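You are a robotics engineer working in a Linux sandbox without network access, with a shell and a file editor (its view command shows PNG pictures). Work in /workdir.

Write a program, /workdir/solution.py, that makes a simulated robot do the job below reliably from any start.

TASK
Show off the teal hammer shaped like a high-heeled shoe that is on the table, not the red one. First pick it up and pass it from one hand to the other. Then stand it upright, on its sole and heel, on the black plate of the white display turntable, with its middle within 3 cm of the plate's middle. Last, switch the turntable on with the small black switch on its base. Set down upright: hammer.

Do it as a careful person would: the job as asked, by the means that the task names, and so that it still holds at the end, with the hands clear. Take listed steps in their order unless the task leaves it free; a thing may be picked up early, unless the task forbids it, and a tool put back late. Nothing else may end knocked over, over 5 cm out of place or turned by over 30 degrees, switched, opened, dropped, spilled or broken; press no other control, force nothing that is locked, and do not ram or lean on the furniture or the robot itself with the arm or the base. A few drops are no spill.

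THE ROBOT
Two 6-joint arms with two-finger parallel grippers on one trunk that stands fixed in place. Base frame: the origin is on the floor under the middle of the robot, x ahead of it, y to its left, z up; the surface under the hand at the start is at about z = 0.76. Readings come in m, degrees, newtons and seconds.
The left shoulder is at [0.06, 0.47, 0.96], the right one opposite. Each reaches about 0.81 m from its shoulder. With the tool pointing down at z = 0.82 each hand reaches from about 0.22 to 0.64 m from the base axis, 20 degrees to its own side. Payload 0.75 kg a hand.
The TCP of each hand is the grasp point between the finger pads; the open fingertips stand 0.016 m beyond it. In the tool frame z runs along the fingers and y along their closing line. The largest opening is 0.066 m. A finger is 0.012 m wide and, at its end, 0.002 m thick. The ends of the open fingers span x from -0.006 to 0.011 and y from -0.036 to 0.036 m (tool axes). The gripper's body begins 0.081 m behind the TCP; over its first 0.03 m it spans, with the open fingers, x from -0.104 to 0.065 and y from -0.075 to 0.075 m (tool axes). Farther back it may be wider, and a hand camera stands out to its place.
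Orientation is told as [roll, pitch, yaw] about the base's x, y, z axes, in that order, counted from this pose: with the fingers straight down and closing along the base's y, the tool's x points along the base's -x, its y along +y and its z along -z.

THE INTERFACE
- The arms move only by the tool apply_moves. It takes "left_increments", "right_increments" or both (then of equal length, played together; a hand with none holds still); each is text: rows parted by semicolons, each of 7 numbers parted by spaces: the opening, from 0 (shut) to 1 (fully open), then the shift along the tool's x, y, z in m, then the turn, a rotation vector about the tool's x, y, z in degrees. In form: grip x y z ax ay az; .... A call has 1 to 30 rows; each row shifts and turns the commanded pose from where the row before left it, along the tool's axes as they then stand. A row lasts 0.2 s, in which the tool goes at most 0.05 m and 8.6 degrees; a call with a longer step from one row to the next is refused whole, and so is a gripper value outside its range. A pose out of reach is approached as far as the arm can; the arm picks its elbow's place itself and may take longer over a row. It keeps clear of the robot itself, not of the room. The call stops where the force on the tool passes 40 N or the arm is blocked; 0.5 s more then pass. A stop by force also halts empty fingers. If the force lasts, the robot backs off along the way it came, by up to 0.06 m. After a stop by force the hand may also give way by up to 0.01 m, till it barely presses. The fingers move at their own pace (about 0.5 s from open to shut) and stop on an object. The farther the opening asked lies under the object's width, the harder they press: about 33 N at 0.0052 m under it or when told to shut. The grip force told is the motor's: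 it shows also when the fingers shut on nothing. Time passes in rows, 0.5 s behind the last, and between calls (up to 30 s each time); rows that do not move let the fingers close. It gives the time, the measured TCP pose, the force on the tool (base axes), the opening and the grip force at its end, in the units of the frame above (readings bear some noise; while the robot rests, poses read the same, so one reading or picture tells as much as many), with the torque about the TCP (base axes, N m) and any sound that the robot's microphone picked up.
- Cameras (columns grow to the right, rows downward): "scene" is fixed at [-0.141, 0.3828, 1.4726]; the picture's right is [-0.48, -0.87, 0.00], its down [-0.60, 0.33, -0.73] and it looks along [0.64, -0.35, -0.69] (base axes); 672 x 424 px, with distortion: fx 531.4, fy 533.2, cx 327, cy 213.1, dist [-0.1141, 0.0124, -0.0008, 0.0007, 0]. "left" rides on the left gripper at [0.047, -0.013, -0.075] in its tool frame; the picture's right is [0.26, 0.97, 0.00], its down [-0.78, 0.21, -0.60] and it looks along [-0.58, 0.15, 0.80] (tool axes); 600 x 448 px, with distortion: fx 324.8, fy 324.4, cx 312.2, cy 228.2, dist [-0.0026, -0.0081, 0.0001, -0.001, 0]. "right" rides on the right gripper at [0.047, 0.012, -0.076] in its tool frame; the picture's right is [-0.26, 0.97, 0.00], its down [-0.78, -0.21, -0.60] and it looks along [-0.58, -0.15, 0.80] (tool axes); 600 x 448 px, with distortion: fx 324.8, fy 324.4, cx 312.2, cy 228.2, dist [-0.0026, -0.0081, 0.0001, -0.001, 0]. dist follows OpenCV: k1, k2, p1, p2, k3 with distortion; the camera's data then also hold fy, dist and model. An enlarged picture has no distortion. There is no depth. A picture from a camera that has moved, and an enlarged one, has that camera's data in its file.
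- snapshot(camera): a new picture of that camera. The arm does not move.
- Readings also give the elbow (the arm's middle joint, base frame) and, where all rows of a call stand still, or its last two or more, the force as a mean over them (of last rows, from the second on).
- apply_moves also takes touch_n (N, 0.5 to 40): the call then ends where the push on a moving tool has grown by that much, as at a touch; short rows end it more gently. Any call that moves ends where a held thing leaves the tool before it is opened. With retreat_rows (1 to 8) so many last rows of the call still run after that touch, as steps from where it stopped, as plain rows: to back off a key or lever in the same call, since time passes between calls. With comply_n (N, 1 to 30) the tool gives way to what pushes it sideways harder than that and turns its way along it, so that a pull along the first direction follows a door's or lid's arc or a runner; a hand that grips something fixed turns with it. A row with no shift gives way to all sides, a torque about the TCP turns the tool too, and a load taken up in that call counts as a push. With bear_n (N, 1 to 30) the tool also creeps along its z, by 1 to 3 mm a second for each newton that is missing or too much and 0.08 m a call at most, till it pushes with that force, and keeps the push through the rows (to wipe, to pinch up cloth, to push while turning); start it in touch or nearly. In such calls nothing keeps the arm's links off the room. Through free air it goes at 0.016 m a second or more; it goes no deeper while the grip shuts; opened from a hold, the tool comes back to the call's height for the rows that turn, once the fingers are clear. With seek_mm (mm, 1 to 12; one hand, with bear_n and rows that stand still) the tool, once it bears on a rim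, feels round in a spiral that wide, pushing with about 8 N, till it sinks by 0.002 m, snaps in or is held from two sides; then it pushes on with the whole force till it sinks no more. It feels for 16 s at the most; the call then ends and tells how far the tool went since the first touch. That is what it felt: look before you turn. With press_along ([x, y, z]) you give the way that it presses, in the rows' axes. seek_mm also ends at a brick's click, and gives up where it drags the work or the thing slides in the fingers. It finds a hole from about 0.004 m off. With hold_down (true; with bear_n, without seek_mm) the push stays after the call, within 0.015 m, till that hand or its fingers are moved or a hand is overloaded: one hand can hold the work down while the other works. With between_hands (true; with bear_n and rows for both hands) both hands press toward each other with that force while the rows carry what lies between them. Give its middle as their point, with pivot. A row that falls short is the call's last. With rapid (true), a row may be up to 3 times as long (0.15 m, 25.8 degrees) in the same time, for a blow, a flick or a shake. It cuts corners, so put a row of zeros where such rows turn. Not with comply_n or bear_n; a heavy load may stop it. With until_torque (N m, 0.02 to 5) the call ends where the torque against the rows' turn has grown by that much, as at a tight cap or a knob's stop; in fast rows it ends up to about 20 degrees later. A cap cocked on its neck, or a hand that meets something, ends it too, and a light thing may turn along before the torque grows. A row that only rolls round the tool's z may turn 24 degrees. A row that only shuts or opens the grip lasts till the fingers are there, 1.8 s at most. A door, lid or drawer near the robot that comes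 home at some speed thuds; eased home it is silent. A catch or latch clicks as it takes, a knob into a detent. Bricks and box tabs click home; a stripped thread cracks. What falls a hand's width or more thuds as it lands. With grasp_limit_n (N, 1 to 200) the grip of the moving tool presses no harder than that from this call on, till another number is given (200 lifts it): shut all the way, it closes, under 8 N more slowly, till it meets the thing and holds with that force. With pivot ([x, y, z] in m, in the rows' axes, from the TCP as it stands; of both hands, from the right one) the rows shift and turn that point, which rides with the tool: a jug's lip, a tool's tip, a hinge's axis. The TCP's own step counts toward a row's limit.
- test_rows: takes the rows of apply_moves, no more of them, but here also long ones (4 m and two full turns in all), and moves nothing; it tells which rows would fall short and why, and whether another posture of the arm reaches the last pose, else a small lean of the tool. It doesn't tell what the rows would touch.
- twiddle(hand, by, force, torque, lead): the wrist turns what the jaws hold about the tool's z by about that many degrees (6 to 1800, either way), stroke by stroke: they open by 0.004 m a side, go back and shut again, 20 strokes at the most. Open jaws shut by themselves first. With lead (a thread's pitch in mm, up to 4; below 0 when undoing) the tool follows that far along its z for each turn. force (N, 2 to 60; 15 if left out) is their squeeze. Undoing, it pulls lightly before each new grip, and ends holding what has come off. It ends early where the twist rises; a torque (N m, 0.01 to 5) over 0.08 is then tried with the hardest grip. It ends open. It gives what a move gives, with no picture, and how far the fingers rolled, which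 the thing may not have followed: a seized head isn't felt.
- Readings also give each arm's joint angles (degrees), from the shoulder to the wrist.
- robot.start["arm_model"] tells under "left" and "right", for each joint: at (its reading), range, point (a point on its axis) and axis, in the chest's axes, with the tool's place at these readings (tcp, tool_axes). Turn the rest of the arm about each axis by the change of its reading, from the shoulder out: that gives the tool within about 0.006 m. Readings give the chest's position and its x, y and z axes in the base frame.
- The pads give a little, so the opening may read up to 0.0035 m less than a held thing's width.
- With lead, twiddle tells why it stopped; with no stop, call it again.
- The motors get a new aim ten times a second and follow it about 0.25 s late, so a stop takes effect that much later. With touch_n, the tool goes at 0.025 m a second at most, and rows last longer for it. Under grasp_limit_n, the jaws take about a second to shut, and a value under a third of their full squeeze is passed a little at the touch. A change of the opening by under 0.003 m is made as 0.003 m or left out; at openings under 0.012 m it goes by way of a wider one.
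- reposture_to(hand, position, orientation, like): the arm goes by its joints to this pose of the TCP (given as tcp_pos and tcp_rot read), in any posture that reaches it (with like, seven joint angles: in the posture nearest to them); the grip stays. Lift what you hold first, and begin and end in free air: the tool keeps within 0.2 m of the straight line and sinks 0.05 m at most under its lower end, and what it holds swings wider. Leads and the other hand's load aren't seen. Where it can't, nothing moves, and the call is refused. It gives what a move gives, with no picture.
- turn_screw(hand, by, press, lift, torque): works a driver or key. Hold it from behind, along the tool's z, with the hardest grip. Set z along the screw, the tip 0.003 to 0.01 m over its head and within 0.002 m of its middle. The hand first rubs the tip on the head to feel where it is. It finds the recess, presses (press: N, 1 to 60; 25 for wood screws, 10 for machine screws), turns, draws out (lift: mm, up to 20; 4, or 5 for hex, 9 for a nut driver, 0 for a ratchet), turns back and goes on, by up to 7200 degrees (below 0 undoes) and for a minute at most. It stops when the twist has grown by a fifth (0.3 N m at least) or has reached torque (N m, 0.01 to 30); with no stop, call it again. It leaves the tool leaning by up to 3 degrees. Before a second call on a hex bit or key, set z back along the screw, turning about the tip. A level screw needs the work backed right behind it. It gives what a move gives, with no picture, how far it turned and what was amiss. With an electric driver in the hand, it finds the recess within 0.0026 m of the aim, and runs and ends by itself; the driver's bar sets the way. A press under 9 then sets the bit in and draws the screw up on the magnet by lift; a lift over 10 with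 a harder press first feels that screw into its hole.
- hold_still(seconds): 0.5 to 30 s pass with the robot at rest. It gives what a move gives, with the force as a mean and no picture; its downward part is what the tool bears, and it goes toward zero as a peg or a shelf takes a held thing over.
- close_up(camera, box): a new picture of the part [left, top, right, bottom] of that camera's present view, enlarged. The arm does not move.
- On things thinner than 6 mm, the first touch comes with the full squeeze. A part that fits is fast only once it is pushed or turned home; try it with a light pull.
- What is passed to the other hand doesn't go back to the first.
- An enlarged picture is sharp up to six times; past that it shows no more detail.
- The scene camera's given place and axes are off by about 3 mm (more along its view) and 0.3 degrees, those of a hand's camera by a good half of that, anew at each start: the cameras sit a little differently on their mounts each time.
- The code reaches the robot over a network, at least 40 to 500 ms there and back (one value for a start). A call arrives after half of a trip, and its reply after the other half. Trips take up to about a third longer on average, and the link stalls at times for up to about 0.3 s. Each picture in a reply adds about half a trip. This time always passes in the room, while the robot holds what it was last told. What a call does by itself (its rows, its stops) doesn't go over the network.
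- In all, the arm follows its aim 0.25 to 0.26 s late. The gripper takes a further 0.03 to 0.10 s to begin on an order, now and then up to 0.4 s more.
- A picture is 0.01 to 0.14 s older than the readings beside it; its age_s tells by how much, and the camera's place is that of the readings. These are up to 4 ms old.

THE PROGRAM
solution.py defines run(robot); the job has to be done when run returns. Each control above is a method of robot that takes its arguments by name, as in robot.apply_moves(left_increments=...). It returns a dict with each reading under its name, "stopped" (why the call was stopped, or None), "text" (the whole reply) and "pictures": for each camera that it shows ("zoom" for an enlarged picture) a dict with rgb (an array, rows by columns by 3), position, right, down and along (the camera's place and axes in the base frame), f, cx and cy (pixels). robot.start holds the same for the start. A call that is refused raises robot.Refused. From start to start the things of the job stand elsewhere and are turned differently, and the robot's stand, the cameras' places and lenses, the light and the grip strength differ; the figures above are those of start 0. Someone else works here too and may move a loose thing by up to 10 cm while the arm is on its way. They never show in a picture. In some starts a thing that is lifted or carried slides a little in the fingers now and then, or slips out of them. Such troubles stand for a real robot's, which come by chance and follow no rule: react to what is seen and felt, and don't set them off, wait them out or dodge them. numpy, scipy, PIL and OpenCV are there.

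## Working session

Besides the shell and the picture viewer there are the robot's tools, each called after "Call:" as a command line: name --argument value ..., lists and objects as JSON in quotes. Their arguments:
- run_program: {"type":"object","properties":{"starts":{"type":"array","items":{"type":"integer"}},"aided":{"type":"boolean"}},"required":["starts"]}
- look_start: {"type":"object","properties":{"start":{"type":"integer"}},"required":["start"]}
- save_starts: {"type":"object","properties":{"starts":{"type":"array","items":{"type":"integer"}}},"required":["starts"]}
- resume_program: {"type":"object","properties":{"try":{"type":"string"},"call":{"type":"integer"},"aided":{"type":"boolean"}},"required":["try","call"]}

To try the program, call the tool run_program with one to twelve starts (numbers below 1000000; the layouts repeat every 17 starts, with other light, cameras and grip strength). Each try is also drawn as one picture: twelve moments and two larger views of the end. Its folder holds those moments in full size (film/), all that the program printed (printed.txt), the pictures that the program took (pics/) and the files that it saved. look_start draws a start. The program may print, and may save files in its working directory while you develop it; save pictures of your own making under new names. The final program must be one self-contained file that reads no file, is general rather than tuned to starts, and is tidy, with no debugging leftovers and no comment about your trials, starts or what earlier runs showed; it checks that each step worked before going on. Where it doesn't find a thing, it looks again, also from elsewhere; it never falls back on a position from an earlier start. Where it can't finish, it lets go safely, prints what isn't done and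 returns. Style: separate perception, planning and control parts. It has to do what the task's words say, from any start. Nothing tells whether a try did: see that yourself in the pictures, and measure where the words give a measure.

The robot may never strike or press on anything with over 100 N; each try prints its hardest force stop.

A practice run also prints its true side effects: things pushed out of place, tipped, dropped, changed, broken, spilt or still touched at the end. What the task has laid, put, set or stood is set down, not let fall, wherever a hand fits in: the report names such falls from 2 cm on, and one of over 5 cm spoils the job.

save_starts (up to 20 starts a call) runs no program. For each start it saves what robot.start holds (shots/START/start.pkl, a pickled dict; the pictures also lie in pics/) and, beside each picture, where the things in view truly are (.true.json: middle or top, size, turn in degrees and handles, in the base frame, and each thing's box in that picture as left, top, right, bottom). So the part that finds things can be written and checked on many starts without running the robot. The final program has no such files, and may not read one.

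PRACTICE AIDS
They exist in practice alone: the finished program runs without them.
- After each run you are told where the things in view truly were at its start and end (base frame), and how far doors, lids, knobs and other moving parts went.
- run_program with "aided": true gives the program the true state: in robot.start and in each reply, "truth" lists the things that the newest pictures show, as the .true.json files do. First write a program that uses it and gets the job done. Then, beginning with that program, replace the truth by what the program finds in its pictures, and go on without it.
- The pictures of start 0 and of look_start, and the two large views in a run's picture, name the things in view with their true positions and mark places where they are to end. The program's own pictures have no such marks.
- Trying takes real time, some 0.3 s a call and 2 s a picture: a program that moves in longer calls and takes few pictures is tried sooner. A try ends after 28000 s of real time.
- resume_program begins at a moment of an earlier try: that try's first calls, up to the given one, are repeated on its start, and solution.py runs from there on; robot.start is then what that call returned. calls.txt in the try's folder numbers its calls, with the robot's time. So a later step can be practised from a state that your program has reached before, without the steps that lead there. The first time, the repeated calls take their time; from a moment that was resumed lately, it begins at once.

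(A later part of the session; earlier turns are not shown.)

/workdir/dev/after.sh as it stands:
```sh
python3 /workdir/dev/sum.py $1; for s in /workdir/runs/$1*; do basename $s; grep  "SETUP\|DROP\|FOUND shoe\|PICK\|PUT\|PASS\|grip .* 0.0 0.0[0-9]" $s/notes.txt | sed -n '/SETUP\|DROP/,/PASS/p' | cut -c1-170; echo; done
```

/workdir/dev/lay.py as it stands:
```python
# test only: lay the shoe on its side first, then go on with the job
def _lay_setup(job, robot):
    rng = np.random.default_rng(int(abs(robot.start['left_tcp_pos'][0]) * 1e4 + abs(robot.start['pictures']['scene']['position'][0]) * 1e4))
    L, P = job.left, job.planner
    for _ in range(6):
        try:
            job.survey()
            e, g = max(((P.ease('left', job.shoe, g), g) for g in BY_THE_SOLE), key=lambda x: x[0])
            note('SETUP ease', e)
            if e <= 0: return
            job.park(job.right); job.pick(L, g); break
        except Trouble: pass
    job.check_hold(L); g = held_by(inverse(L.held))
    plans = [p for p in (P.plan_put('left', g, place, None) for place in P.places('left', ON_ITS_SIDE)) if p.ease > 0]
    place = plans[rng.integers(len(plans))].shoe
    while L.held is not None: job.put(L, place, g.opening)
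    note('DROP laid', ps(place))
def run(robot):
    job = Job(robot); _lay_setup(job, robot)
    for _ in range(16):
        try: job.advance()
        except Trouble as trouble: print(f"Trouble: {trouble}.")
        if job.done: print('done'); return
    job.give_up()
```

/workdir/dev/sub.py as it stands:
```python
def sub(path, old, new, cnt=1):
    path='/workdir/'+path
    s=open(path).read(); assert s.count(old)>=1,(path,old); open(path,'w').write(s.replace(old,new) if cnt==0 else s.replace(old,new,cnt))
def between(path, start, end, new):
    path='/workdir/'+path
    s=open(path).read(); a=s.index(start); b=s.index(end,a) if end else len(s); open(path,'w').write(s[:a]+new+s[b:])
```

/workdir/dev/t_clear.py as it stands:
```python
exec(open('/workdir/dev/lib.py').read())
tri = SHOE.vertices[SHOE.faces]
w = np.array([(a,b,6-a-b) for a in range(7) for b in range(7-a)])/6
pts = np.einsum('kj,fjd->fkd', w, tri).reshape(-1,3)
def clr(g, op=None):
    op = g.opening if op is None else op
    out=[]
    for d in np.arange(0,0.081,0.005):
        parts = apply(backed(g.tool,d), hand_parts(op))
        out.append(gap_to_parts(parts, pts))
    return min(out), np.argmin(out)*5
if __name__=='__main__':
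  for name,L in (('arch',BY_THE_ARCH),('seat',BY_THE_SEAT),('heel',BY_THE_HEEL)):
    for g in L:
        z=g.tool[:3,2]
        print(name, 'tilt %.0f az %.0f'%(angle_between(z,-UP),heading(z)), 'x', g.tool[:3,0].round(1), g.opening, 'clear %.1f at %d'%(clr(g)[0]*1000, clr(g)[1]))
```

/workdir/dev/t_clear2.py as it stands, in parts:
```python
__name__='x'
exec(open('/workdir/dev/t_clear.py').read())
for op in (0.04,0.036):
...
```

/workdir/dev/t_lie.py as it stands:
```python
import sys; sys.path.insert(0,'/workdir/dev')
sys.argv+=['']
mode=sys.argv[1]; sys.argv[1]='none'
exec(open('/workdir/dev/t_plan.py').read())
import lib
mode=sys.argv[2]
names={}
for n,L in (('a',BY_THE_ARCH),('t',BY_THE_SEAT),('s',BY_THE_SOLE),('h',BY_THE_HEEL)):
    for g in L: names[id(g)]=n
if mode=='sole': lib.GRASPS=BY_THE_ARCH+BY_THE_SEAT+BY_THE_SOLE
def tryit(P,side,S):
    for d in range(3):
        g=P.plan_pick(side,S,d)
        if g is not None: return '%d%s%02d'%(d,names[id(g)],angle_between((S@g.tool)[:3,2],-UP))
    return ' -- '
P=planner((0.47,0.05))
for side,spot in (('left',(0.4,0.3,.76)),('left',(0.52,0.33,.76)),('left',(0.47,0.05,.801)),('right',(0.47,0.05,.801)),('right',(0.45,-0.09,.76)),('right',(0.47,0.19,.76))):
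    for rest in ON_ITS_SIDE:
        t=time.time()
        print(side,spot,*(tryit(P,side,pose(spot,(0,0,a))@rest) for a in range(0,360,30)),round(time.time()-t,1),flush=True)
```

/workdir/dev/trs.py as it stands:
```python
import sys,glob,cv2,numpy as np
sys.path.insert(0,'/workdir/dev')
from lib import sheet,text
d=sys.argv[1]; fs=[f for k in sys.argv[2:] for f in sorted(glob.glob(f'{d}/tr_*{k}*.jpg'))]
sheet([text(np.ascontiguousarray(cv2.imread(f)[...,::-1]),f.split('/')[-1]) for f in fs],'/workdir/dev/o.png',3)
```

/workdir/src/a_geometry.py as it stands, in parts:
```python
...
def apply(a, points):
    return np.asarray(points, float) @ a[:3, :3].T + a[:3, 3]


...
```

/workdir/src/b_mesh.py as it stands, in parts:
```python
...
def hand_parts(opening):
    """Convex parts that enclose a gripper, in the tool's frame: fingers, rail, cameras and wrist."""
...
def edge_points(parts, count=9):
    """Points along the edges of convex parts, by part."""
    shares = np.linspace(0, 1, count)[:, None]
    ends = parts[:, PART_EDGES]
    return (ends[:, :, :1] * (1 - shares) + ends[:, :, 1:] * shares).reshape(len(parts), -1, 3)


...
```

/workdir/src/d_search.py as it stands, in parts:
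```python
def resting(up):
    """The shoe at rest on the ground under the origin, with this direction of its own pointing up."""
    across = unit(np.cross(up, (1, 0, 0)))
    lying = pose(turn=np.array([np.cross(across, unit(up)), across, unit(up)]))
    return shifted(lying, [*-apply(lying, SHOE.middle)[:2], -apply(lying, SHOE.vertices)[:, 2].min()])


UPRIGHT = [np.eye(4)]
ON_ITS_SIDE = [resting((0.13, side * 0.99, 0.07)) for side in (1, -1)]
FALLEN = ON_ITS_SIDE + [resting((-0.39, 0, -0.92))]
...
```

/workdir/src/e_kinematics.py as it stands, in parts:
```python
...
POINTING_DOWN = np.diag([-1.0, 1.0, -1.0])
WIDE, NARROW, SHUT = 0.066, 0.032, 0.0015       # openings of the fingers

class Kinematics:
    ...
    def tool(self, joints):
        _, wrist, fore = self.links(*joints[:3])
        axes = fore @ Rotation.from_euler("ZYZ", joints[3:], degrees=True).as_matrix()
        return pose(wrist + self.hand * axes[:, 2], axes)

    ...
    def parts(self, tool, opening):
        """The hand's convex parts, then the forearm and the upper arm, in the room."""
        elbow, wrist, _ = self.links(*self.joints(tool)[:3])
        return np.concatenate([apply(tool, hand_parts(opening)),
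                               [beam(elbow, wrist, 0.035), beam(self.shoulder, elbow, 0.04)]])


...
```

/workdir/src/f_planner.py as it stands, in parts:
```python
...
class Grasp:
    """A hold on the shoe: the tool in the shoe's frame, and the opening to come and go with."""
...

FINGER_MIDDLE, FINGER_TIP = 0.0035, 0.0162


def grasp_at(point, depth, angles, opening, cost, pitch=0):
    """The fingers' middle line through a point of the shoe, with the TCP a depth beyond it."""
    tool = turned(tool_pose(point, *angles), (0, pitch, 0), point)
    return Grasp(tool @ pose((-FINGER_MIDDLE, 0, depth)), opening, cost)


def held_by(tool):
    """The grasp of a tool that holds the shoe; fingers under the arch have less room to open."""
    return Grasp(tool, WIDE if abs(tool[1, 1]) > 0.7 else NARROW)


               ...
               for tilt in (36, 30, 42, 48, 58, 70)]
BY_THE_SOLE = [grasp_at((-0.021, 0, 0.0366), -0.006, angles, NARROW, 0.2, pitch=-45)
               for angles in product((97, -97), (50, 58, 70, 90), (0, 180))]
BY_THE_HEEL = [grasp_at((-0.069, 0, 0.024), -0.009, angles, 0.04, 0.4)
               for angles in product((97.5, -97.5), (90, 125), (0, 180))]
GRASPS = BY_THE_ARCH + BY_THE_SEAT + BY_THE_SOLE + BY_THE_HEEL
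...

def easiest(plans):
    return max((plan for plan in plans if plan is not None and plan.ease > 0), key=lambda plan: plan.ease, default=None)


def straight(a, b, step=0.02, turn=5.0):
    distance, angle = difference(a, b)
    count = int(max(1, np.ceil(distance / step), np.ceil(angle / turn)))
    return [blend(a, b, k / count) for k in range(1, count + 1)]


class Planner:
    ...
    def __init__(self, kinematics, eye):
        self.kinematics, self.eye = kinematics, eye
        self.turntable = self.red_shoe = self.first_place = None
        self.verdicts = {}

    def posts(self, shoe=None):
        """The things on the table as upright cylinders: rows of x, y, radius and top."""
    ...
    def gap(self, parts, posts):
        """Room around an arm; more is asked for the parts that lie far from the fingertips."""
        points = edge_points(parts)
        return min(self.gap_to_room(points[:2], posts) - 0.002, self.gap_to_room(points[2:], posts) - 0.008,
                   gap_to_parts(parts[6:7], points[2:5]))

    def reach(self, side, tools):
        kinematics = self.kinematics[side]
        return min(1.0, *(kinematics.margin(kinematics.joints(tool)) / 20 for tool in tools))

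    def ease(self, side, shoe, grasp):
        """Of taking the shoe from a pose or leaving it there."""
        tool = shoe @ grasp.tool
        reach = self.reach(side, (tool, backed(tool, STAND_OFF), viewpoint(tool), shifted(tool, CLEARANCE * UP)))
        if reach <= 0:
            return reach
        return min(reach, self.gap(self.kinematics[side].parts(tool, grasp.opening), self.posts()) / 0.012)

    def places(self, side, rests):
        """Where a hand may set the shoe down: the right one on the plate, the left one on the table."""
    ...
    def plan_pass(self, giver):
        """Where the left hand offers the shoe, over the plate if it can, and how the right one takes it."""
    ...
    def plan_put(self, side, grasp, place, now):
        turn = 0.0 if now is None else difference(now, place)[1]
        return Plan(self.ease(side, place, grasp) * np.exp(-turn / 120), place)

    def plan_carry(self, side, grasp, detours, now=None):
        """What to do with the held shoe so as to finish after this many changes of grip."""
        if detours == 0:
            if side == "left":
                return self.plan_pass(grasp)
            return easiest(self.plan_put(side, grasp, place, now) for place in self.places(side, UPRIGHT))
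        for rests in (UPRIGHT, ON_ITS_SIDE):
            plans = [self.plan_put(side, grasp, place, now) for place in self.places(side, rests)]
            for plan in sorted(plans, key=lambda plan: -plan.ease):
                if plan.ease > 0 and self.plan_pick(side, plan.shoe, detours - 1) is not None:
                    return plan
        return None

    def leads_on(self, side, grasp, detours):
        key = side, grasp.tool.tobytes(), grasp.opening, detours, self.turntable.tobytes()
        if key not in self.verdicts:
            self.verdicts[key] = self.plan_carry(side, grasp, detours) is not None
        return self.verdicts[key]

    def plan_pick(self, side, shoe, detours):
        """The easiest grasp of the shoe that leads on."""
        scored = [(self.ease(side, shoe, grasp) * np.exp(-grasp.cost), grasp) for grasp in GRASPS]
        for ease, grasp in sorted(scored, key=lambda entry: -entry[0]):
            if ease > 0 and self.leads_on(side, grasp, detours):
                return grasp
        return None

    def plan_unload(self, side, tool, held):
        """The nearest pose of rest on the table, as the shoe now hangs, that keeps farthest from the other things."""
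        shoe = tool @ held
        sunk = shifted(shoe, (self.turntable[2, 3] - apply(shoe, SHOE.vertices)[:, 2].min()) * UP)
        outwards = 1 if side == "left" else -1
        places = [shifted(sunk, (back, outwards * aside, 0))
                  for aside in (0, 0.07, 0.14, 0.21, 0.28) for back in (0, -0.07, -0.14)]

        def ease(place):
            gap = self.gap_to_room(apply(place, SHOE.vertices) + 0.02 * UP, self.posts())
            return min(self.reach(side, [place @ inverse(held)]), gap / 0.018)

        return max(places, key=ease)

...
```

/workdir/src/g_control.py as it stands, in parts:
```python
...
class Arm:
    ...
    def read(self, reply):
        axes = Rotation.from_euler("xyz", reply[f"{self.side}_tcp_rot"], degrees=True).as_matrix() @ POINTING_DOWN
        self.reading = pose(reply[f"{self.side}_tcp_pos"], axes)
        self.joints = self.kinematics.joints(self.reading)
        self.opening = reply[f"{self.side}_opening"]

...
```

Call:
run_program --starts '[8,0,10,12,14]' --aided true

```text
start 8: the program crashed; ended at 28 s after 21 calls; force stops 0; side effects: hammer shelf is still touched; picture: runs/017_start8/film.png
truly, at the start (base frame, m): shoe hammer middle [0.369, 0.334, 0.798], turned 0.0 degrees; turntable top top [0.47, 0.05, 0.801], turned 180.0 degrees; turntable switch middle [0.375, 0.051, 0.784], turned to -10.0 degrees (shut -10.0, open 10.0); turntable plate middle [0.47, 0.05, 0.797], turned to 0.0 degrees (shut 0.0, open 360.0); display turntable middle [0.45, 0.05, 0.776], turned 180.0 degrees; shoe hammer middle [0.372, -0.21, 0.798], turned 0.0 degrees
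truly, at the end (base frame, m): shoe hammer middle [0.366, 0.337, 0.883], turned 5.0 degrees; turntable top top [0.47, 0.05, 0.801], turned 180.0 degrees; turntable switch middle [0.375, 0.051, 0.784], turned to -10.0 degrees (shut -10.0, open 10.0); shoe hammer middle [0.372, -0.21, 0.798], turned 0.0 degrees; stock box lid middle [0.4, -0.476, 0.815], turned -89.0 degrees; turntable plate middle [0.47, 0.05, 0.797], turned to 0.0 degrees (shut 0.0, open 360.0); display turntable middle [0.45, 0.05, 0.776], turned 180.0 degrees; stock box middle [0.4, -0.476, 0.79], turned -89.0 degrees
truly, parts that move: turntable switch turns from -10 (shut) to 10 (open) degrees: -10 at the start, -10 to -10 on the way, -10 at the end; turntable plate turns from 0 (shut) to 360 (open) degrees: 0 at the start, 0 to 0 on the way, 0 at the end
Traceback (most recent call last):
  File "solution.py", line 1444, in run
    try: _run(_L['r'])
         ~~~~^^^^^^^^^
  File "solution.py", line 1368, in run
    job = Job(robot); _lay_setup(job, robot)
                      ~~~~~~~~~~^^^^^^^^^^^^
  File "solution.py", line 1364, in _lay_setup
    place = plans[rng.integers(len(plans))].shoe
                  ~~~~~~~~~~~~^^^^^^^^^^^^
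  File "numpy/random/_generator.pyx", line 677, in numpy.random._generator.Generator.integers
  File "numpy/random/_bounded_integers.pyx", line 1334, in numpy.random._bounded_integers._rand_int64
ValueError: high <= 0

start 0: the program crashed; ended at 41 s after 23 calls; force stops 0; side effects: hammer shelf is still touched; picture: runs/017_start0/film.png
truly, at the start (base frame, m): shoe hammer middle [0.384, 0.336, 0.798], turned 0.0 degrees; turntable top top [0.47, 0.1, 0.801], turned 180.0 degrees; turntable switch middle [0.375, 0.101, 0.784], turned to -10.0 degrees (shut -10.0, open 10.0); turntable plate middle [0.47, 0.1, 0.797], turned to 0.0 degrees (shut 0.0, open 360.0); display turntable middle [0.45, 0.1, 0.776], turned 180.0 degrees; shoe hammer middle [0.435, -0.24, 0.798], turned 0.0 degrees; stock box lid middle [0.4, -0.426, 0.815], turned -89.0 degrees
truly, at the end (base frame, m): shoe hammer middle [0.385, 0.334, 0.883], turned -5.0 degrees; turntable top top [0.47, 0.1, 0.801], turned 180.0 degrees; turntable switch middle [0.375, 0.101, 0.784], turned to -10.0 degrees (shut -10.0, open 10.0); turntable plate middle [0.47, 0.1, 0.797], turned to 0.0 degrees (shut 0.0, open 360.0); display turntable middle [0.45, 0.1, 0.776], turned 180.0 degrees; stock box lid middle [0.4, -0.426, 0.815], turned -89.0 degrees; shoe hammer middle [0.435, -0.24, 0.798], turned 0.0 degrees; stock box middle [0.4, -0.426, 0.79], turned -89.0 degrees
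truly, parts that move: turntable switch turns from -10 (shut) to 10 (open) degrees: -10 at the start, -10 to -10 on the way, -10 at the end; turntable plate turns from 0 (shut) to 360 (open) degrees: 0 at the start, 0 to 0 on the way, 0 at the end
Traceback (most recent call last):
  File "solution.py", line 1444, in run
    try: _run(_L['r'])
         ~~~~^^^^^^^^^
  File "solution.py", line 1368, in run
    job = Job(robot); _lay_setup(job, robot)
                      ~~~~~~~~~~^^^^^^^^^^^^
  File "solution.py", line 1364, in _lay_setup
    place = plans[rng.integers(len(plans))].shoe
                  ~~~~~~~~~~~~^^^^^^^^^^^^
  File "numpy/random/_generator.pyx", line 677, in numpy.random._generator.Generator.integers
  File "numpy/random/_bounded_integers.pyx", line 1334, in numpy.random._bounded_integers._rand_int64
ValueError: high <= 0

start 10: the program crashed; ended at 29 s after 21 calls; force stops 0; side effects: hammer shelf is still touched; picture: runs/017_start10/film.png
truly, at the start (base frame, m): shoe hammer middle [0.424, 0.227, 0.798], turned 0.0 degrees; turntable top top [0.47, 0.05, 0.801], turned 180.0 degrees; turntable switch middle [0.375, 0.051, 0.784], turned to -10.0 degrees (shut -10.0, open 10.0); turntable plate middle [0.47, 0.05, 0.797], turned to 0.0 degrees (shut 0.0, open 360.0); display turntable middle [0.45, 0.05, 0.776], turned 180.0 degrees; shoe hammer middle [0.435, -0.281, 0.798], turned 0.0 degrees; stock box lid middle [0.52, 0.745, 0.815], turned -98.0 degrees
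truly, at the end (base frame, m): shoe hammer middle [0.423, 0.225, 0.882], turned -5.0 degrees; turntable top top [0.47, 0.05, 0.801], turned 180.0 degrees; turntable switch middle [0.375, 0.051, 0.784], turned to -10.0 degrees (shut -10.0, open 10.0); turntable plate middle [0.47, 0.05, 0.797], turned to 0.0 degrees (shut 0.0, open 360.0); display turntable middle [0.45, 0.05, 0.776], turned 180.0 degrees; shoe hammer middle [0.435, -0.281, 0.798], turned 0.0 degrees; stock box lid middle [0.4, -0.476, 0.815], turned -89.0 degrees; stock box middle [0.4, -0.476, 0.79], turned -89.0 degrees
truly, parts that move: turntable switch turns from -10 (shut) to 10 (open) degrees: -10 at the start, -10 to -10 on the way, -10 at the end; turntable plate turns from 0 (shut) to 360 (open) degrees: 0 at the start, 0 to 0 on the way, 0 at the end
Traceback (most recent call last):
  File "solution.py", line 1444, in run
    try: _run(_L['r'])
         ~~~~^^^^^^^^^
  File "solution.py", line 1368, in run
    job = Job(robot); _lay_setup(job, robot)
                      ~~~~~~~~~~^^^^^^^^^^^^
  File "solution.py", line 1364, in _lay_setup
    place = plans[rng.integers(len(plans))].shoe
                  ~~~~~~~~~~~~^^^^^^^^^^^^
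  File "numpy/random/_generator.pyx", line 677, in numpy.random._generator.Generator.integers
  File "numpy/random/_bounded_integers.pyx", line 1334, in numpy.random._bounded_integers._rand_int64
ValueError: high <= 0

start 12: the program ran to its end; ended at 148 s after 113 calls; force stops 0; side effects: none; picture: runs/017_start12/film.png
truly, at the start (base frame, m): shoe hammer middle [0.526, 0.269, 0.798], turned 0.0 degrees; turntable top top [0.47, 0.05, 0.801], turned 180.0 degrees; turntable switch middle [0.375, 0.051, 0.784], turned to -10.0 degrees (shut -10.0, open 10.0); shoe hammer middle [0.435, -0.112, 0.798], turned 0.0 degrees; turntable plate middle [0.47, 0.05, 0.797], turned to 0.0 degrees (shut 0.0, open 360.0); display turntable middle [0.45, 0.05, 0.776], turned 180.0 degrees; stock box lid middle [0.52, 0.745, 0.815], turned -98.0 degrees
truly, at the end (base frame, m): shoe hammer middle [0.475, 0.039, 0.839], turned -72.0 degrees; turntable top top [0.47, 0.051, 0.801], turned 88.0 degrees; turntable switch middle [0.375, 0.052, 0.784], turned to 10.0 degrees (shut -10.0, open 10.0); stock box lid middle [0.4, -0.476, 0.815], turned -89.0 degrees; shoe hammer middle [0.435, -0.112, 0.798], turned 0.0 degrees; stock box middle [0.4, -0.476, 0.79], turned -89.0 degrees; turntable plate middle [0.47, 0.051, 0.797], turned to 268.8 degrees (shut 0.0, open 360.0); display turntable middle [0.45, 0.051, 0.776], turned 179.0 degrees
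truly, parts that move: turntable switch turns from -10 (shut) to 10 (open) degrees: -10 at the start, -10 to 10 on the way, 10 at the end; turntable plate turns from 0 (shut) to 360 (open) degrees: 0 at the start, 0 to 268.8 on the way, 268.8 at the end
done

start 14: the program ran to its end; ended at 142 s after 112 calls; force stops 0; side effects: none; picture: runs/017_start14/film.png
truly, at the start (base frame, m): shoe hammer middle [0.482, 0.227, 0.798], turned 0.0 degrees; turntable top top [0.47, 0.1, 0.801], turned 180.0 degrees; turntable switch middle [0.375, 0.101, 0.784], turned to -10.0 degrees (shut -10.0, open 10.0); shoe hammer middle [0.435, -0.198, 0.798], turned 0.0 degrees; turntable plate middle [0.47, 0.1, 0.797], turned to 0.0 degrees (shut 0.0, open 360.0); display turntable middle [0.45, 0.1, 0.776], turned 180.0 degrees; stock box lid middle [0.4, -0.426, 0.815], turned -89.0 degrees
truly, at the end (base frame, m): shoe hammer middle [0.469, 0.084, 0.839], turned -96.0 degrees; turntable top top [0.47, 0.1, 0.801], turned 24.0 degrees; turntable switch middle [0.375, 0.101, 0.784], turned to 10.0 degrees (shut -10.0, open 10.0); stock box lid middle [0.4, -0.426, 0.815], turned -89.0 degrees; shoe hammer middle [0.435, -0.198, 0.798], turned 0.0 degrees; stock box middle [0.4, -0.426, 0.79], turned -89.0 degrees; turntable plate middle [0.47, 0.1, 0.797], turned to 204.6 degrees (shut 0.0, open 360.0); display turntable middle [0.45, 0.101, 0.776], turned 179.0 degrees
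truly, parts that move: turntable switch turns from -10 (shut) to 10 (open) degrees: -10 at the start, -10 to 10 on the way, 10 at the end; turntable plate turns from 0 (shut) to 360 (open) degrees: 0 at the start, 0 to 204.6 on the way, 204.6 at the end
done
```

```bash
cd /workdir && bash dev/after.sh 017
```

```text
017_start0 7:PICK-l 21:(shoe 0.61) CRASH     try: _run(_L['r'])          ~~~~^^^^^^^^^                       ~~~~~~~~~~^^^^^^^^^^^^                   ~~~~~~~~~~~~^^^^^^^^^^^^ 
017_start10 7:PICK-l 19:(shoe 0.32) 21:(shoe 0.43) CRASH     try: _run(_L['r'])          ~~~~^^^^^^^^^                       ~~~~~~~~~~^^^^^^^^^^^^                   ~~~~~~~~~~~~^^^^^^^^^^^^ 
017_start12 7:PICK-l 20:PUT-l 23:PUT-l 42:PICK-l 54:PASS 71:PUT-r 94:SWITCH 113:END
017_start14 7:PICK-l 19:(shoe 0.57) 21:PUT-l 41:PICK-l 53:PASS 71:PUT-r 95:SWITCH 112:END
017_start8 7:PICK-l 19:(shoe 0.43) 21:(shoe 0.56) CRASH     try: _run(_L['r'])          ~~~~^^^^^^^^^                       ~~~~~~~~~~^^^^^^^^^^^^                   ~~~~~~~~~~~~^^^^^^^^^^^^ 
017_start0
  6   0.0 SETUP ease 0.4811718912517051
  7  10.9 PICK left [-0.0254  0.0023  0.0414] [  53.4  -29.1 -133.1] 0.032
 20  36.8   grip left 0.0 0.006

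017_start10
  6   0.0 SETUP ease 0.4933772840464799
  7   7.4 PICK left [-0.0254  0.0023  0.0414] [  53.4  -29.1 -133.1] 0.032
 18  26.0   grip left 0.0 0.006

017_start12
  6   0.0 SETUP ease 0.15214425295798142
  7   8.7 PICK left [-0.0212  0.0068  0.038 ] [-53.4  29.1  46.9] 0.032
 17  21.3   grip left 0.0 0.0058
 20  24.0 PUT left [0.5683 0.2692 0.7779] [ 86.   -7.5 -80. ]
 23  32.8 PUT left [0.5683 0.2692 0.7779] [ 86.   -7.5 -80. ]
 34  44.6 DROP laid [0.5683 0.2692 0.7779] [ 86.   -7.5 -80. ]
 42  54.7 FOUND shoe ('[0.5686 0.2697 0.7779] [ 85.9  -7.5 -79.8]', [0.5313, 0.2627, 0.7807]) TRUE [0.525, 0.269, 0.782] yaw -80.0 tilt 86
 42  54.7 PICK left [-0.018   0.006   0.0346] [-83.  45.   0.] 0.032
 51  67.5   grip left 0.0 0.0058
 54  70.3 PASS 1.0 [0.486  0.0455 0.8389] [ 0.  0. 20.] [-0.0611  0.      0.0624] [  0. -36.   0.]

017_start14
  6   0.0 SETUP ease 0.4904928708545092
  7   7.0 PICK left [-0.0254  0.0023  0.0414] [  53.4  -29.1 -133.1] 0.032
 18  24.9   grip left 0.0 0.0059
 21  27.1 PUT left [0.4639 0.3146 0.7796] [  86.    -7.5 -100. ]
 33  43.4 DROP laid [0.4639 0.3146 0.7796] [  86.    -7.5 -100. ]
 41  54.4 FOUND shoe ('[0.4693 0.3185 0.7796] [ 86.   -7.4 -99.1]', [0.4318, 0.3241, 0.7823]) TRUE [0.432, 0.323, 0.782] yaw -99.0 tilt 86
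 41  54.4 PICK left [-0.018   0.006   0.0346] [-83.  45.   0.] 0.032
 50  65.0   grip left 0.0 0.0056
 53  67.3 PASS 0.91 [0.4699 0.1131 0.8406] [ 0.  0. 70.] [-0.0611  0.      0.0624] [  0. -36.   0.]

017_start8
  6   0.0 SETUP ease 0.4991554472134439
  7   7.6 PICK left [-0.0254 -0.0023  0.0414] [-53.4 -29.1 133.1] 0.032
 18  26.2   grip left 0.0 0.0059
```

```bash
cd /workdir && python3 dev/trs.py runs/017_start10 009 01 02; sed -n '7,50p' runs/017_start10/notes.txt | cut -c1-200
```

```text
  6   0.0 FOUND shoe ('[0.4239 0.2273 0.759 ] [0. 0. 0.]', [0.4245, 0.2273, 0.7971]) TRUE [0.424, 0.227, 0.798] yaw 0.0 tilt 0
  6   0.0 SETUP ease 0.4933772840464799
  6   0.0   travel right [ 0.28 -0.3   1.04]
  7   7.4       move right 20 miss [-0.5  0.   0. ] [0.8 0.1 0.2] op 0.066 F [10.7, 8.2, 7.3] 
  7   7.4 PICK left [-0.0254  0.0023  0.0414] [  53.4  -29.1 -133.1] 0.032
  8   8.6       move left 2 miss [-0.1  0.6  0. ] [ 0.2  0.  -0. ] op 0.032 F [-2.5, 1.2, -2.4] 
  8   8.6   grip left 0.032 0.032
  8   8.6   travel left [0.382 0.306 0.83 ]
 10  20.6       move left 28 miss [ 1.2 -1.5  2.2] [-0.1 -0.3 -0.1] op 0.032 F [-5.5, 0.1, 6.7] 
 11  20.6    track shoe m 0.96 sh 0.66 d [10.9  8.5  1.2] [-1.  -0.9  0.8] | belief [0.4245 0.2273 0.7971] 0.0 0.0 TRUE [0.424, 0.227, 0.798] yaw 0.0 tilt 0
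 11  20.6    bias left [-11.3  -5.    2.3] [1.5 0.  0.1]
 12  21.9       move left 2 miss [-1.2  1.3 -1.5] [ 0.3  0.3 -0.2] op 0.032 F [-8.5, 2.8, 6.4] 
 13  21.9    track shoe m 0.90 sh 0.50 d [-1.1 -0.1  0.6] [-0.  -0.2 -0. ] | belief [0.4245 0.2273 0.7971] 0.0 0.0 TRUE [0.424, 0.227, 0.798] yaw 0.0 tilt 0
 13  21.9    bias left [-10.5  -4.8   2.6] [ 1.7 -0.  -0. ]
 14  23.2       move left 2 miss [ 0.1 -0.2  0.5] [-0.1  0.1  0. ] op 0.032 F [-8.3, 3.4, 7.2] 
 15  23.2    track shoe m 0.80 sh 0.48 d [-0.4 -0.9  0.3] [ 0.2  0.5 -0.2] | belief [0.4245 0.2273 0.7971] 0.0 0.0 TRUE [0.424, 0.227, 0.798] yaw 0.0 tilt 0
 15  23.2    bias left [-9.7 -5.5  2.4] [1.2 0.  0.2]
 16  24.5       move left 2 miss [-0.2  0.3 -0.4] [-0.1 -0.1  0.2] op 0.032 F [-8.1, 4.7, 7.4] 
 17  24.5    track shoe m 0.74 sh 0.50 d [-0.4 -1.  -0.1] [-0.   0.1 -0. ] | belief [0.4245 0.2273 0.7971] 0.0 0.0 TRUE [0.424, 0.227, 0.798] yaw 0.0 tilt 0
 17  24.5    bias left [-8.9 -5.4  1.7] [1.1 0.1 0.3]
 18  26.0       move left 2 miss [ 0.8 -0.5 -0.6] [ 0.2 -0.2 -0. ] op 0.006 F [-7.6, 3.9, 4.8] 
 18  26.0   grip left 0.0 0.006
 19  26.0    track shoe m 0.32 sh 0.19 d [1.5 4.6 1. ] [ 1.2 -0.5  1.2] | belief [0.4245 0.2273 0.7971] 0.0 0.0 TRUE [0.426, 0.225, 0.8] yaw -4.0 tilt 7
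 19  26.0    held left None [-0.0244  0.0032  0.0404] [  53.7  -28.7 -133. ]
 20  28.3       move left 7 miss [-3.1  0.1 -7.8] [ 0.6  0.9 -0.6] op 0.0058 F [-1.2, -0.1, -13.9] 
 21  28.3    track shoe m 0.43 sh 0.18 d [1.7 5.2 1.1] [ 1.2 -0.1  1.5] | belief [0.4213 0.2272 0.8798] -0.6 1.1 TRUE [0.422, 0.225, 0.881] yaw -5.0 tilt 8
 21  28.3    held left None [-0.0244  0.0032  0.0404] [  53.7  -28.7 -133. ]
 21  28.3 Traceback (most recent call last):
  File "solution.py", line 1444, in run
    try: _run(_L['r'])
         ~~~~^^^^^^^^^
  File "solution.py", line 1368, in run
    job = Job(robot); _lay_setup(job, robot)
                      ~~~~~~~~~~^^^^^^^^^^^^
  File "solution.py", line 1364, in _lay_setup
    place = plans[rng.integers(len(plans))].shoe
                  ~~~~~~~~~~~~^^^^^^^^^^^^
  File "numpy/random/_generator.pyx", line 677, in numpy.random._generator.Generator.integers
  File "numpy/random/_bounded_integers.pyx", line 1334, in numpy.random._bounded_integers._rand_int64
ValueError: high <= 0
```

View /workdir/dev/o.png

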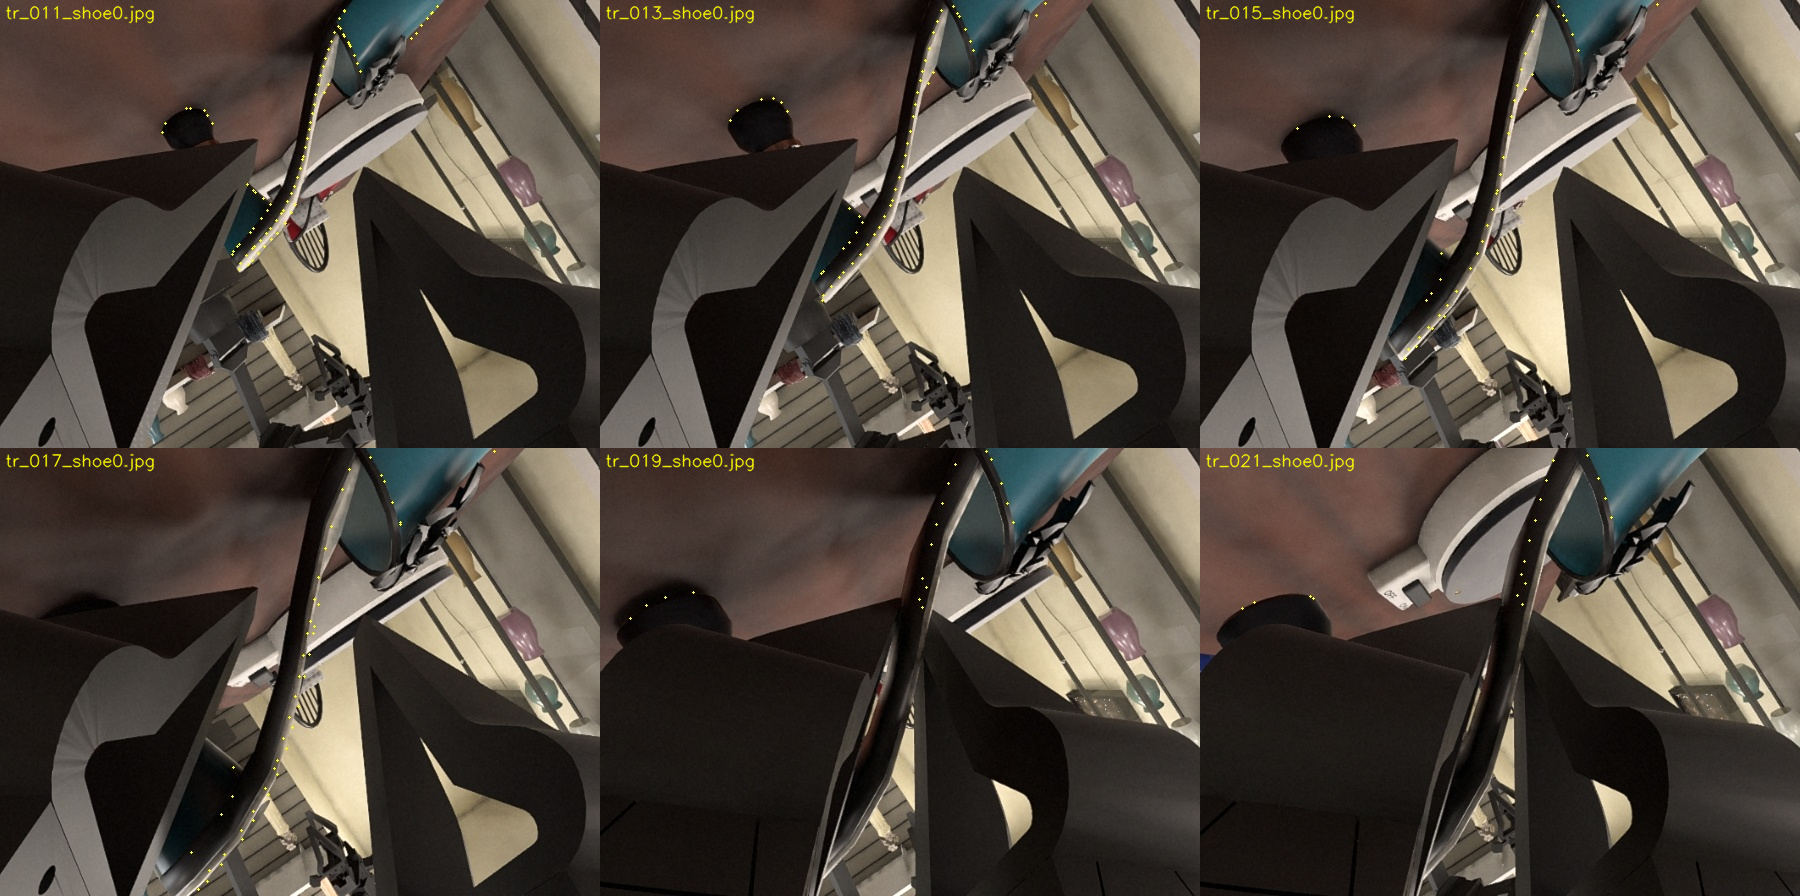

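```bash
cd /workdir && cat > dev/t_clear3.py <<'E'
__name__='x'
exec(open('/workdir/dev/t_clear.py').read())
for point in ((-0.021,0,0.0366),(-0.025,0,0.0406)):
 for op in (0.028,):
  for depth in (-0.008,-0.012):
   for tilt in (42,45,48,51,54):
    row=[]
    for roll in (0,180):
        g=grasp_at(point,depth,(90,tilt,roll),op,0,-45)
        P=edge_points(apply(g.tool,hand_parts(op)))
        lie=[r for r in ON_ITS_SIDE if (r@g.tool)[2,2]<0][0]
        L=apply(lie,P)
        row.append('roll %d: clear %4.1f tips u%4.0f l%4.1f body u%4.0f l%4.0f'%(roll,clr(g)[0]*1000,P[:2,:,2].min()*1000,L[:2,:,2].min()*1000,P[2:,:,2].min()*1000,L[2:,:,2].min()*1000))
    print(point[0],depth,tilt,' | '.join(row))
E
python3 dev/t_clear3.py; sed -n '/PUT left/,/DROP/p' runs/017_start14/notes.txt | cut -c1-200; grep -h "held" runs/017_start1[24]/notes.txt runs/015_start7/notes.txt | grep left
```

```text
-0.021 -0.008 42 roll 0: clear  1.9 tips u  19 l 8.6 body u  15 l -14 | roll 180: clear  2.0 tips u  19 l 8.7 body u  13 l  16
-0.021 -0.008 45 roll 0: clear  3.0 tips u  19 l 8.5 body u  12 l  -7 | roll 180: clear  3.1 tips u  19 l 8.6 body u   7 l  21
-0.021 -0.008 48 roll 0: clear  4.4 tips u  19 l 8.4 body u   9 l   1 | roll 180: clear  4.4 tips u  19 l 8.4 body u   2 l  26
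-0.021 -0.008 51 roll 0: clear  5.4 tips u  19 l 8.3 body u   6 l   8 | roll 180: clear  5.4 tips u  19 l 8.3 body u  -3 l  31
-0.021 -0.008 54 roll 0: clear  6.3 tips u  19 l 8.2 body u   3 l  16 | roll 180: clear  6.4 tips u  19 l 8.3 body u  -8 l  36
-0.021 -0.012 42 roll 0: clear  2.8 tips u  21 l11.2 body u  18 l -12 | roll 180: clear  2.9 tips u  21 l11.2 body u  15 l  19
-0.021 -0.012 45 roll 0: clear  4.3 tips u  21 l11.2 body u  14 l  -4 | roll 180: clear  4.4 tips u  21 l11.2 body u   9 l  24
-0.021 -0.012 48 roll 0: clear  5.4 tips u  21 l11.2 body u  11 l   3 | roll 180: clear  5.4 tips u  21 l11.3 body u   4 l  29
-0.021 -0.012 51 roll 0: clear  6.4 tips u  21 l11.2 body u   8 l  11 | roll 180: clear  6.4 tips u  21 l11.3 body u  -1 l  34
-0.021 -0.012 54 roll 0: clear  7.6 tips u  20 l11.3 body u   4 l  19 | roll 180: clear  7.7 tips u  20 l11.4 body u  -7 l  39
-0.025 -0.008 42 roll 0: clear -0.1 tips u  23 l 8.4 body u  19 l -14 | roll 180: clear -0.1 tips u  23 l 8.5 body u  17 l  16
-0.025 -0.008 45 roll 0: clear  1.0 tips u  23 l 8.3 body u  16 l  -7 | roll 180: clear  1.1 tips u  23 l 8.3 body u  11 l  21
-0.025 -0.008 48 roll 0: clear  2.4 tips u  23 l 8.1 body u  13 l   0 | roll 180: clear  2.4 tips u  23 l 8.2 body u   6 l  26
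-0.025 -0.008 51 roll 0: clear  3.1 tips u  23 l 8.0 body u  10 l   8 | roll 180: clear  3.1 tips u  23 l 8.1 body u   1 l  31
-0.025 -0.008 54 roll 0: clear  4.3 tips u  23 l 8.0 body u   7 l  15 | roll 180: clear  4.4 tips u  23 l 8.0 body u  -4 l  36
-0.025 -0.012 42 roll 0: clear  0.9 tips u  25 l10.9 body u  22 l -12 | roll 180: clear  0.9 tips u  25 l11.0 body u  19 l  18
-0.025 -0.012 45 roll 0: clear  1.9 tips u  25 l10.9 body u  18 l  -4 | roll 180: clear  1.9 tips u  25 l11.0 body u  13 l  23
-0.025 -0.012 48 roll 0: clear  3.2 tips u  25 l11.0 body u  15 l   3 | roll 180: clear  3.3 tips u  25 l11.0 body u   8 l  29
-0.025 -0.012 51 roll 0: clear  4.3 tips u  25 l11.0 body u  12 l  11 | roll 180: clear  4.3 tips u  25 l11.1 body u   3 l  34
-0.025 -0.012 54 roll 0: clear  5.2 tips u  24 l11.1 body u   8 l  18 | roll 180: clear  5.3 tips u  24 l11.1 body u  -3 l  39
 21  27.1 PUT left [0.4639 0.3146 0.7796] [  86.    -7.5 -100. ]
 21  27.1   travel left [0.43  0.343 0.82 ]
 23  36.6       move left 21 miss [ 1.6 -2.2  2.5] [-0.5 -0.4 -0.2] op 0.0059 F [12.9, -0.6, -10.0] 
 24  36.6    track shoe m 0.82 sh 0.24 d [-2.5 -1.   1.9] [-2.1 -1.8 -0.3] | belief [0.428  0.3187 0.825 ] -100.2 86.4 TRUE [0.43, 0.311, 0.82] yaw -100.0 tilt 91
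 24  36.6    held left None [-0.0234 -0.0008  0.0359] [  54.4  -34.5 -135.1]
 24  36.6   watch
 25  36.6    track shoe m 0.99 sh 0.63 d [ 5.3 -4.6 -2.5] [ 0.8 -0.9  1.1] | belief [0.4255 0.3177 0.8269] -100.9 88.6 TRUE [0.43, 0.311, 0.82] yaw -100.0 tilt 91
 25  36.6    bias left [11.2 -0.7  4.9] [1.6 1.2 4.5]
 26  38.0       move left 2 miss [-0.4 -1.2  3.2] [-0.4 -0.1  0.1] op 0.0059 F [-11.0, -0.3, 3.6] 
 27  38.0 confirm True
 28  38.0    track shoe m 0.83 sh 0.25 d [ 0.2  0.  -1.3] [-0.4 -0.2  0.1] | belief [0.4261 0.3197 0.8037] -100.0 86.2 TRUE [0.424, 0.318, 0.799] yaw -100.0 tilt 88
 28  38.0    held left None [-0.0232  0.0006  0.0362] [  54.7  -34.7 -135.6]
 28  38.0   watch
 29  38.0    track shoe m 0.95 sh 0.59 d [-0.8  0.2  0.3] [ 0.1 -0.4  0. ] | belief [0.4263 0.3197 0.8024] -99.9 86.4 TRUE [0.424, 0.318, 0.799] yaw -100.0 tilt 88
 29  38.0    bias left [11.1 -0.5  4. ] [2.  1.3 4.7]
 30  39.5       move left 1 miss [0.4 1.8 0. ] [ 0.1 -0.1  0.3] op 0.0059 F [-11.5, 2.4, 5.2] 
 30  39.5   lower left
 31  40.8       move left 4 miss [ 2.9 -0.8  5.3] [-0.1 -0.7  0.2] op 0.0059 F [-11.8, 3.3, 12.9] 
 31  40.8   bears at [0.4675 0.3158 0.7812] [ 86.7  -7.3 -99.6]
 32  42.0       move left 2 miss [ 0.9 -0.7 -1.2] [-0.1 -0.3 -0.2] op 0.0317 F [-9.0, 0.6, 9.5] 
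 32  42.0   grip left 0.032 0.0317
 33  43.4       move left 4 miss [-0.9 -1.6 -3.2] [-0.2  0.6 -0.1] op 0.0317 F [12.1, 0.2, -8.6] 
 33  43.4 DROP laid [0.4639 0.3146 0.7796] [  86.    -7.5 -100. ]
 18  21.3    held left None [-0.0201  0.0087  0.0401] [-54.2  29.5  50.4]
 20  24.0    held left None [-0.0202  0.0072  0.0389] [-55.3  32.   50.9]
 23  32.8    held left None [-0.0219  0.0117  0.0363] [-59.8  36.8  43.4]
 25  35.9    held left None [-0.0219  0.0116  0.0364] [-59.8  37.   43.5]
 29  37.7    held left None [-0.0223  0.013   0.0362] [-59.9  36.4  43.9]
 52  67.5    held left None [-0.0184  0.0036  0.0334] [-88.7  45.2  -1. ]
 54  70.3    held left None [-0.0188  0.0058  0.0343] [-88.6  45.    1. ]
 56  77.3    held left None [-0.0177  0.0044  0.0358] [-89.2  45.    0. ]
 19  24.9    held left None [-0.0226  0.0011  0.0378] [  54.3  -31.4 -134.4]
 21  27.1    held left None [-0.0217  0.0002  0.0379] [  53.3  -32.5 -132.8]
 24  36.6    held left None [-0.0234 -0.0008  0.0359] [  54.4  -34.5 -135.1]
 28  38.0    held left None [-0.0232  0.0006  0.0362] [  54.7  -34.7 -135.6]
 51  65.0    held left None [-0.0198  0.0007  0.0326] [-84.7  43.9   0.1]
 53  67.3    held left None [-0.0187  0.005   0.0335] [-88.1  44.5   0. ]
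 56  79.9    held left None [-0.0159  0.0044  0.0353] [-89.6  45.6  -0.9]
 20  21.9    held left None [-0.0302 -0.0001  0.039 ] [ 0.1 22.7  0.2]
 47  61.1    held left None [-0.0169  0.0039  0.0339] [-89.   45.1  -1.8]
 49  63.8    held left None [-0.0167  0.0048  0.0343] [-89.5  45.4  -1.2]
 53  80.2    held left None [-0.0154  0.0066  0.0353] [-90.8  45.6  -2.7]
```

```bash
cd /workdir && python3 - <<'E'
import sys; sys.path.insert(0,'dev')
from sub import *
sub('src/f_planner.py','''BY_THE_SOLE = [grasp_at((-0.021, 0, 0.0366), -0.006, angles, NARROW, 0.2, pitch=-45)
               for angles in product((97, -97), (50, 58, 70, 90), (0, 180))]''','''BY_THE_SOLE = [grasp_at((-0.021, 0, 0.0366), -0.009, angles, NARROW, 0.2, pitch=-45)
               for angles in product((90, -90), (52, 60, 72, 90), (0, 180))]''')
sub('src/e_kinematics.py','0.066, 0.032, 0.0015','0.066, 0.03, 0.0015')
sub('src/d_search.py','ON_ITS_SIDE = [','LEANING = [resting((0, side * 0.26, 0.97)) for side in (1, -1)]       # from which it rocks upright\nON_ITS_SIDE = [')
between('src/f_planner.py','def easiest(','def straight(','')
between('src/f_planner.py','        if detours == 0:\n','    def leads_on','''        if side == "left" and detours == 0:
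            return self.plan_pass(grasp)
        for rests in (UPRIGHT, LEANING, ON_ITS_SIDE if detours else []):
            plans = [self.plan_put(side, grasp, place, now) for place in self.places(side, rests)]
            for plan in sorted(plans, key=lambda plan: -plan.ease):
                if plan.ease > 0 and (detours == 0 or self.plan_pick(side, plan.shoe, detours - 1) is not None):
                    return plan
        return None

''')
sub('src/f_planner.py','''    return Grasp(tool, WIDE if abs(tool[1, 1]) > 0.7 else NARROW)''','''    return Grasp(tool, WIDE if abs(tool[1, 1]) > 0.7 else AROUND_THE_HEEL if tool[0, 3] < -0.05 else NARROW)''')
sub('src/f_planner.py','-0.009, angles, 0.04, 0.4)','-0.009, angles, AROUND_THE_HEEL, 0.4)')
sub('src/f_planner.py','FINGER_MIDDLE, FINGER_TIP = 0.0035, 0.0162\n','FINGER_MIDDLE, FINGER_TIP = 0.0035, 0.0162\nAROUND_THE_HEEL = 0.04\n')
sub('dev/lay.py',"e, g = max(((P.ease('left', job.shoe, g), g) for g in BY_THE_SOLE), key=lambda x: x[0])",
 "e, g = max(((P.gap(P.kinematics['left'].parts(job.shoe @ g.tool, .03), P.posts()) + 0.02, g) for g in BY_THE_SOLE if P.reach('left', [job.shoe @ g.tool]) > 0 and (g.tool[1,2] < 0) and g.tool[2,0] < 0), key=lambda x: x[0])")
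E
python3 dev/t_lie.py x both
```

```text
left (0.4, 0.3, 0.76) 0s08 0s08 0s08 0s08 0s08 0s08 0s08 0s08 0s08 0s08 0s08 0s08 1.0
left (0.4, 0.3, 0.76) 2s08 1s41 1s21 1s21 1s21 1s21 1s21 1s21 1s21 1s21 1s21 1s33 13.7
left (0.52, 0.33, 0.76) 0s08 0s08 0s08 0s08 0s08 0s08 0s08 0s08 0s08 0s08 0s08 0s08 0.2
left (0.52, 0.33, 0.76) 1s21 1s21 1s21 1s21 1s21 2s08 2s08 2s08 1s21 1s21 1s21 1s21 0.7
left (0.47, 0.05, 0.801) 0s08 0s08 0h39 0h39  --   --   --  1s41 1s21 0s08 0s08 0s08 1.5
left (0.47, 0.05, 0.801) 1s33 1s21 1s41  --   --   --  2h39 2h39 2s08 1s21 1s21 1s21 0.8
right (0.47, 0.05, 0.801) 0s41 0s33 0s41 1h39 1h39 1h39  --   --   --   --   --  0s41 0.5
right (0.47, 0.05, 0.801) 1h39 0s33 0s21 0s33 0s41  --   --   --   --   --  1h39 1h39 0.6
right (0.45, -0.09, 0.76) 0s08 0s08 0s08 0s08 0s08 0s08 0s08  --   --   --  0s21 0s08 0.4
right (0.45, -0.09, 0.76) 0s08 0s08 0s08 0s08 0s08 0s21  --   --   --  0s08 0s08 0s08 0.4
right (0.47, 0.19, 0.76)  --   --   --   --   --   --   --   --   --   --   --   --  0.4
right (0.47, 0.19, 0.76)  --   --   --   --   --   --   --   --   --   --   --   --  0.4
```

```bash
cd /workdir && python3 - <<'E'
import sys; sys.path.insert(0,'dev')
from sub import *
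sub('src/e_kinematics.py','0.066, 0.03, 0.0015','0.066, 0.032, 0.0015')
sub('src/f_planner.py','AROUND_THE_HEEL if tool[0, 3] < -0.05 else NARROW','NARROW')
sub('src/f_planner.py','-0.009, angles, AROUND_THE_HEEL, 0.4)','-0.009, angles, NARROW, 0.6)')
sub('src/f_planner.py','AROUND_THE_HEEL = 0.04\n','')
between('src/f_planner.py','    def leads_on','    def plan_unload','''    def prospect(self, side, grasp, detours):
        """From 0 to 1: how surely a grasp leads on."""
        key = side, grasp.tool.tobytes(), grasp.opening, detours, self.turntable.tobytes()
        if key not in self.prospects:
            plan = self.plan_carry(side, grasp, detours)
            self.prospects[key] = 0.0 if plan is None else min(1.0, plan.ease / 0.4)
        return self.prospects[key]

    def plan_pick(self, side, shoe, detours):
        """The easiest grasp of the shoe that leads on."""
        scored = [(self.ease(side, shoe, grasp) * np.exp(-grasp.cost), grasp) for grasp in GRASPS]
        most, choice = 0.0, None
        for ease, grasp in sorted(scored, key=lambda entry: -entry[0]):
            if ease > most and ease * self.prospect(side, grasp, detours) > most:
                most, choice = ease * self.prospect(side, grasp, detours), grasp
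        return choice

''')
sub('src/f_planner.py','self.verdicts = {}','self.prospects = {}')
sub('src/f_planner.py','"""The nearest pose of rest on the table, as the shoe now hangs, that keeps farthest from the other things."""','"""A free place on the table, near the hand, for the shoe as it now hangs."""')
E
python3 dev/t_lie.py x both; python3 dev/t_plan.py up; python3 dev/t_clear.py | grep heel;  python3 dev/build.py dev/lay.py dev/tail.py
```

```text
left (0.4, 0.3, 0.76) 0s08 0s08 0s08 0s08 0s08 0s08 0s08 0s08 0s08 0s08 0s08 0s08 1.0
left (0.4, 0.3, 0.76) 2s08 1s41 1s21 1s21 1s21 1s21 1s21 1s21 1s21 1s21 1s21 1s33 15.4
left (0.52, 0.33, 0.76) 0s08 0s08 0s08 0s08 0s08 0s08 0s08 0s08 0s08 0s08 0s08 0s08 0.2
left (0.52, 0.33, 0.76) 1s21 1s21 1s21 1s21 1s21 2s08 2s08 2s08 1s21 1s21 1s21 1s21 0.8
left (0.47, 0.05, 0.801) 0s08 0s08 0h04 0h39  --   --   --  1s41 1s21 0s08 0s08 0s08 2.5
left (0.47, 0.05, 0.801) 1s33 1s21 1s41  --   --   --  2h39 2h04 2s08 1s21 1s21 1s21 1.0
right (0.47, 0.05, 0.801) 0s41 0s33 0s41 1h39 1h39 1h39  --   --   --   --   --  0s41 0.6
right (0.47, 0.05, 0.801) 1h39 0s33 0s21 0s33 0s41  --   --   --   --   --  1h39 1h39 0.8
right (0.45, -0.09, 0.76) 0s21 0s21 0s21 0s21 0s08 0s08 0s08  --   --   --  0s41 0s21 0.5
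right (0.45, -0.09, 0.76) 0s21 0s21 0s21 0s21 0s21 0s21  --   --   --  0s08 0s08 0s08 0.4
right (0.47, 0.19, 0.76)  --   --   --   --   --   --   --   --   --   --   --   --  0.5
right (0.47, 0.19, 0.76)  --   --   --   --   --   --   --   --   --   --   --   --  0.4
0.28 000 000 000 000 0.7
0.35 000 000 000 000 0.7
0.45 000 000 000 000 0.7
0.53 000 000 000 000 0.4
0.58 111 000 000 000 0.4
0.62 111 111 000 000 0.3
heel tilt 90 az 98 x [ 0. -0. -1.] 0.032 clear 5.2 at 0
heel tilt 90 az 98 x [0. 0. 1.] 0.032 clear 5.2 at 0
heel tilt 125 az 98 x [-0.1  0.6 -0.8] 0.032 clear 4.3 at 0
heel tilt 125 az 98 x [ 0.1 -0.6  0.8] 0.032 clear 4.3 at 0
heel tilt 90 az -98 x [ 0.  0. -1.] 0.032 clear 5.2 at 0
heel tilt 90 az -98 x [-0. -0.  1.] 0.032 clear 5.2 at 0
heel tilt 125 az -98 x [-0.1 -0.6 -0.8] 0.032 clear 4.3 at 0
heel tilt 125 az -98 x [0.1 0.6 0.8] 0.032 clear 4.3 at 0
```

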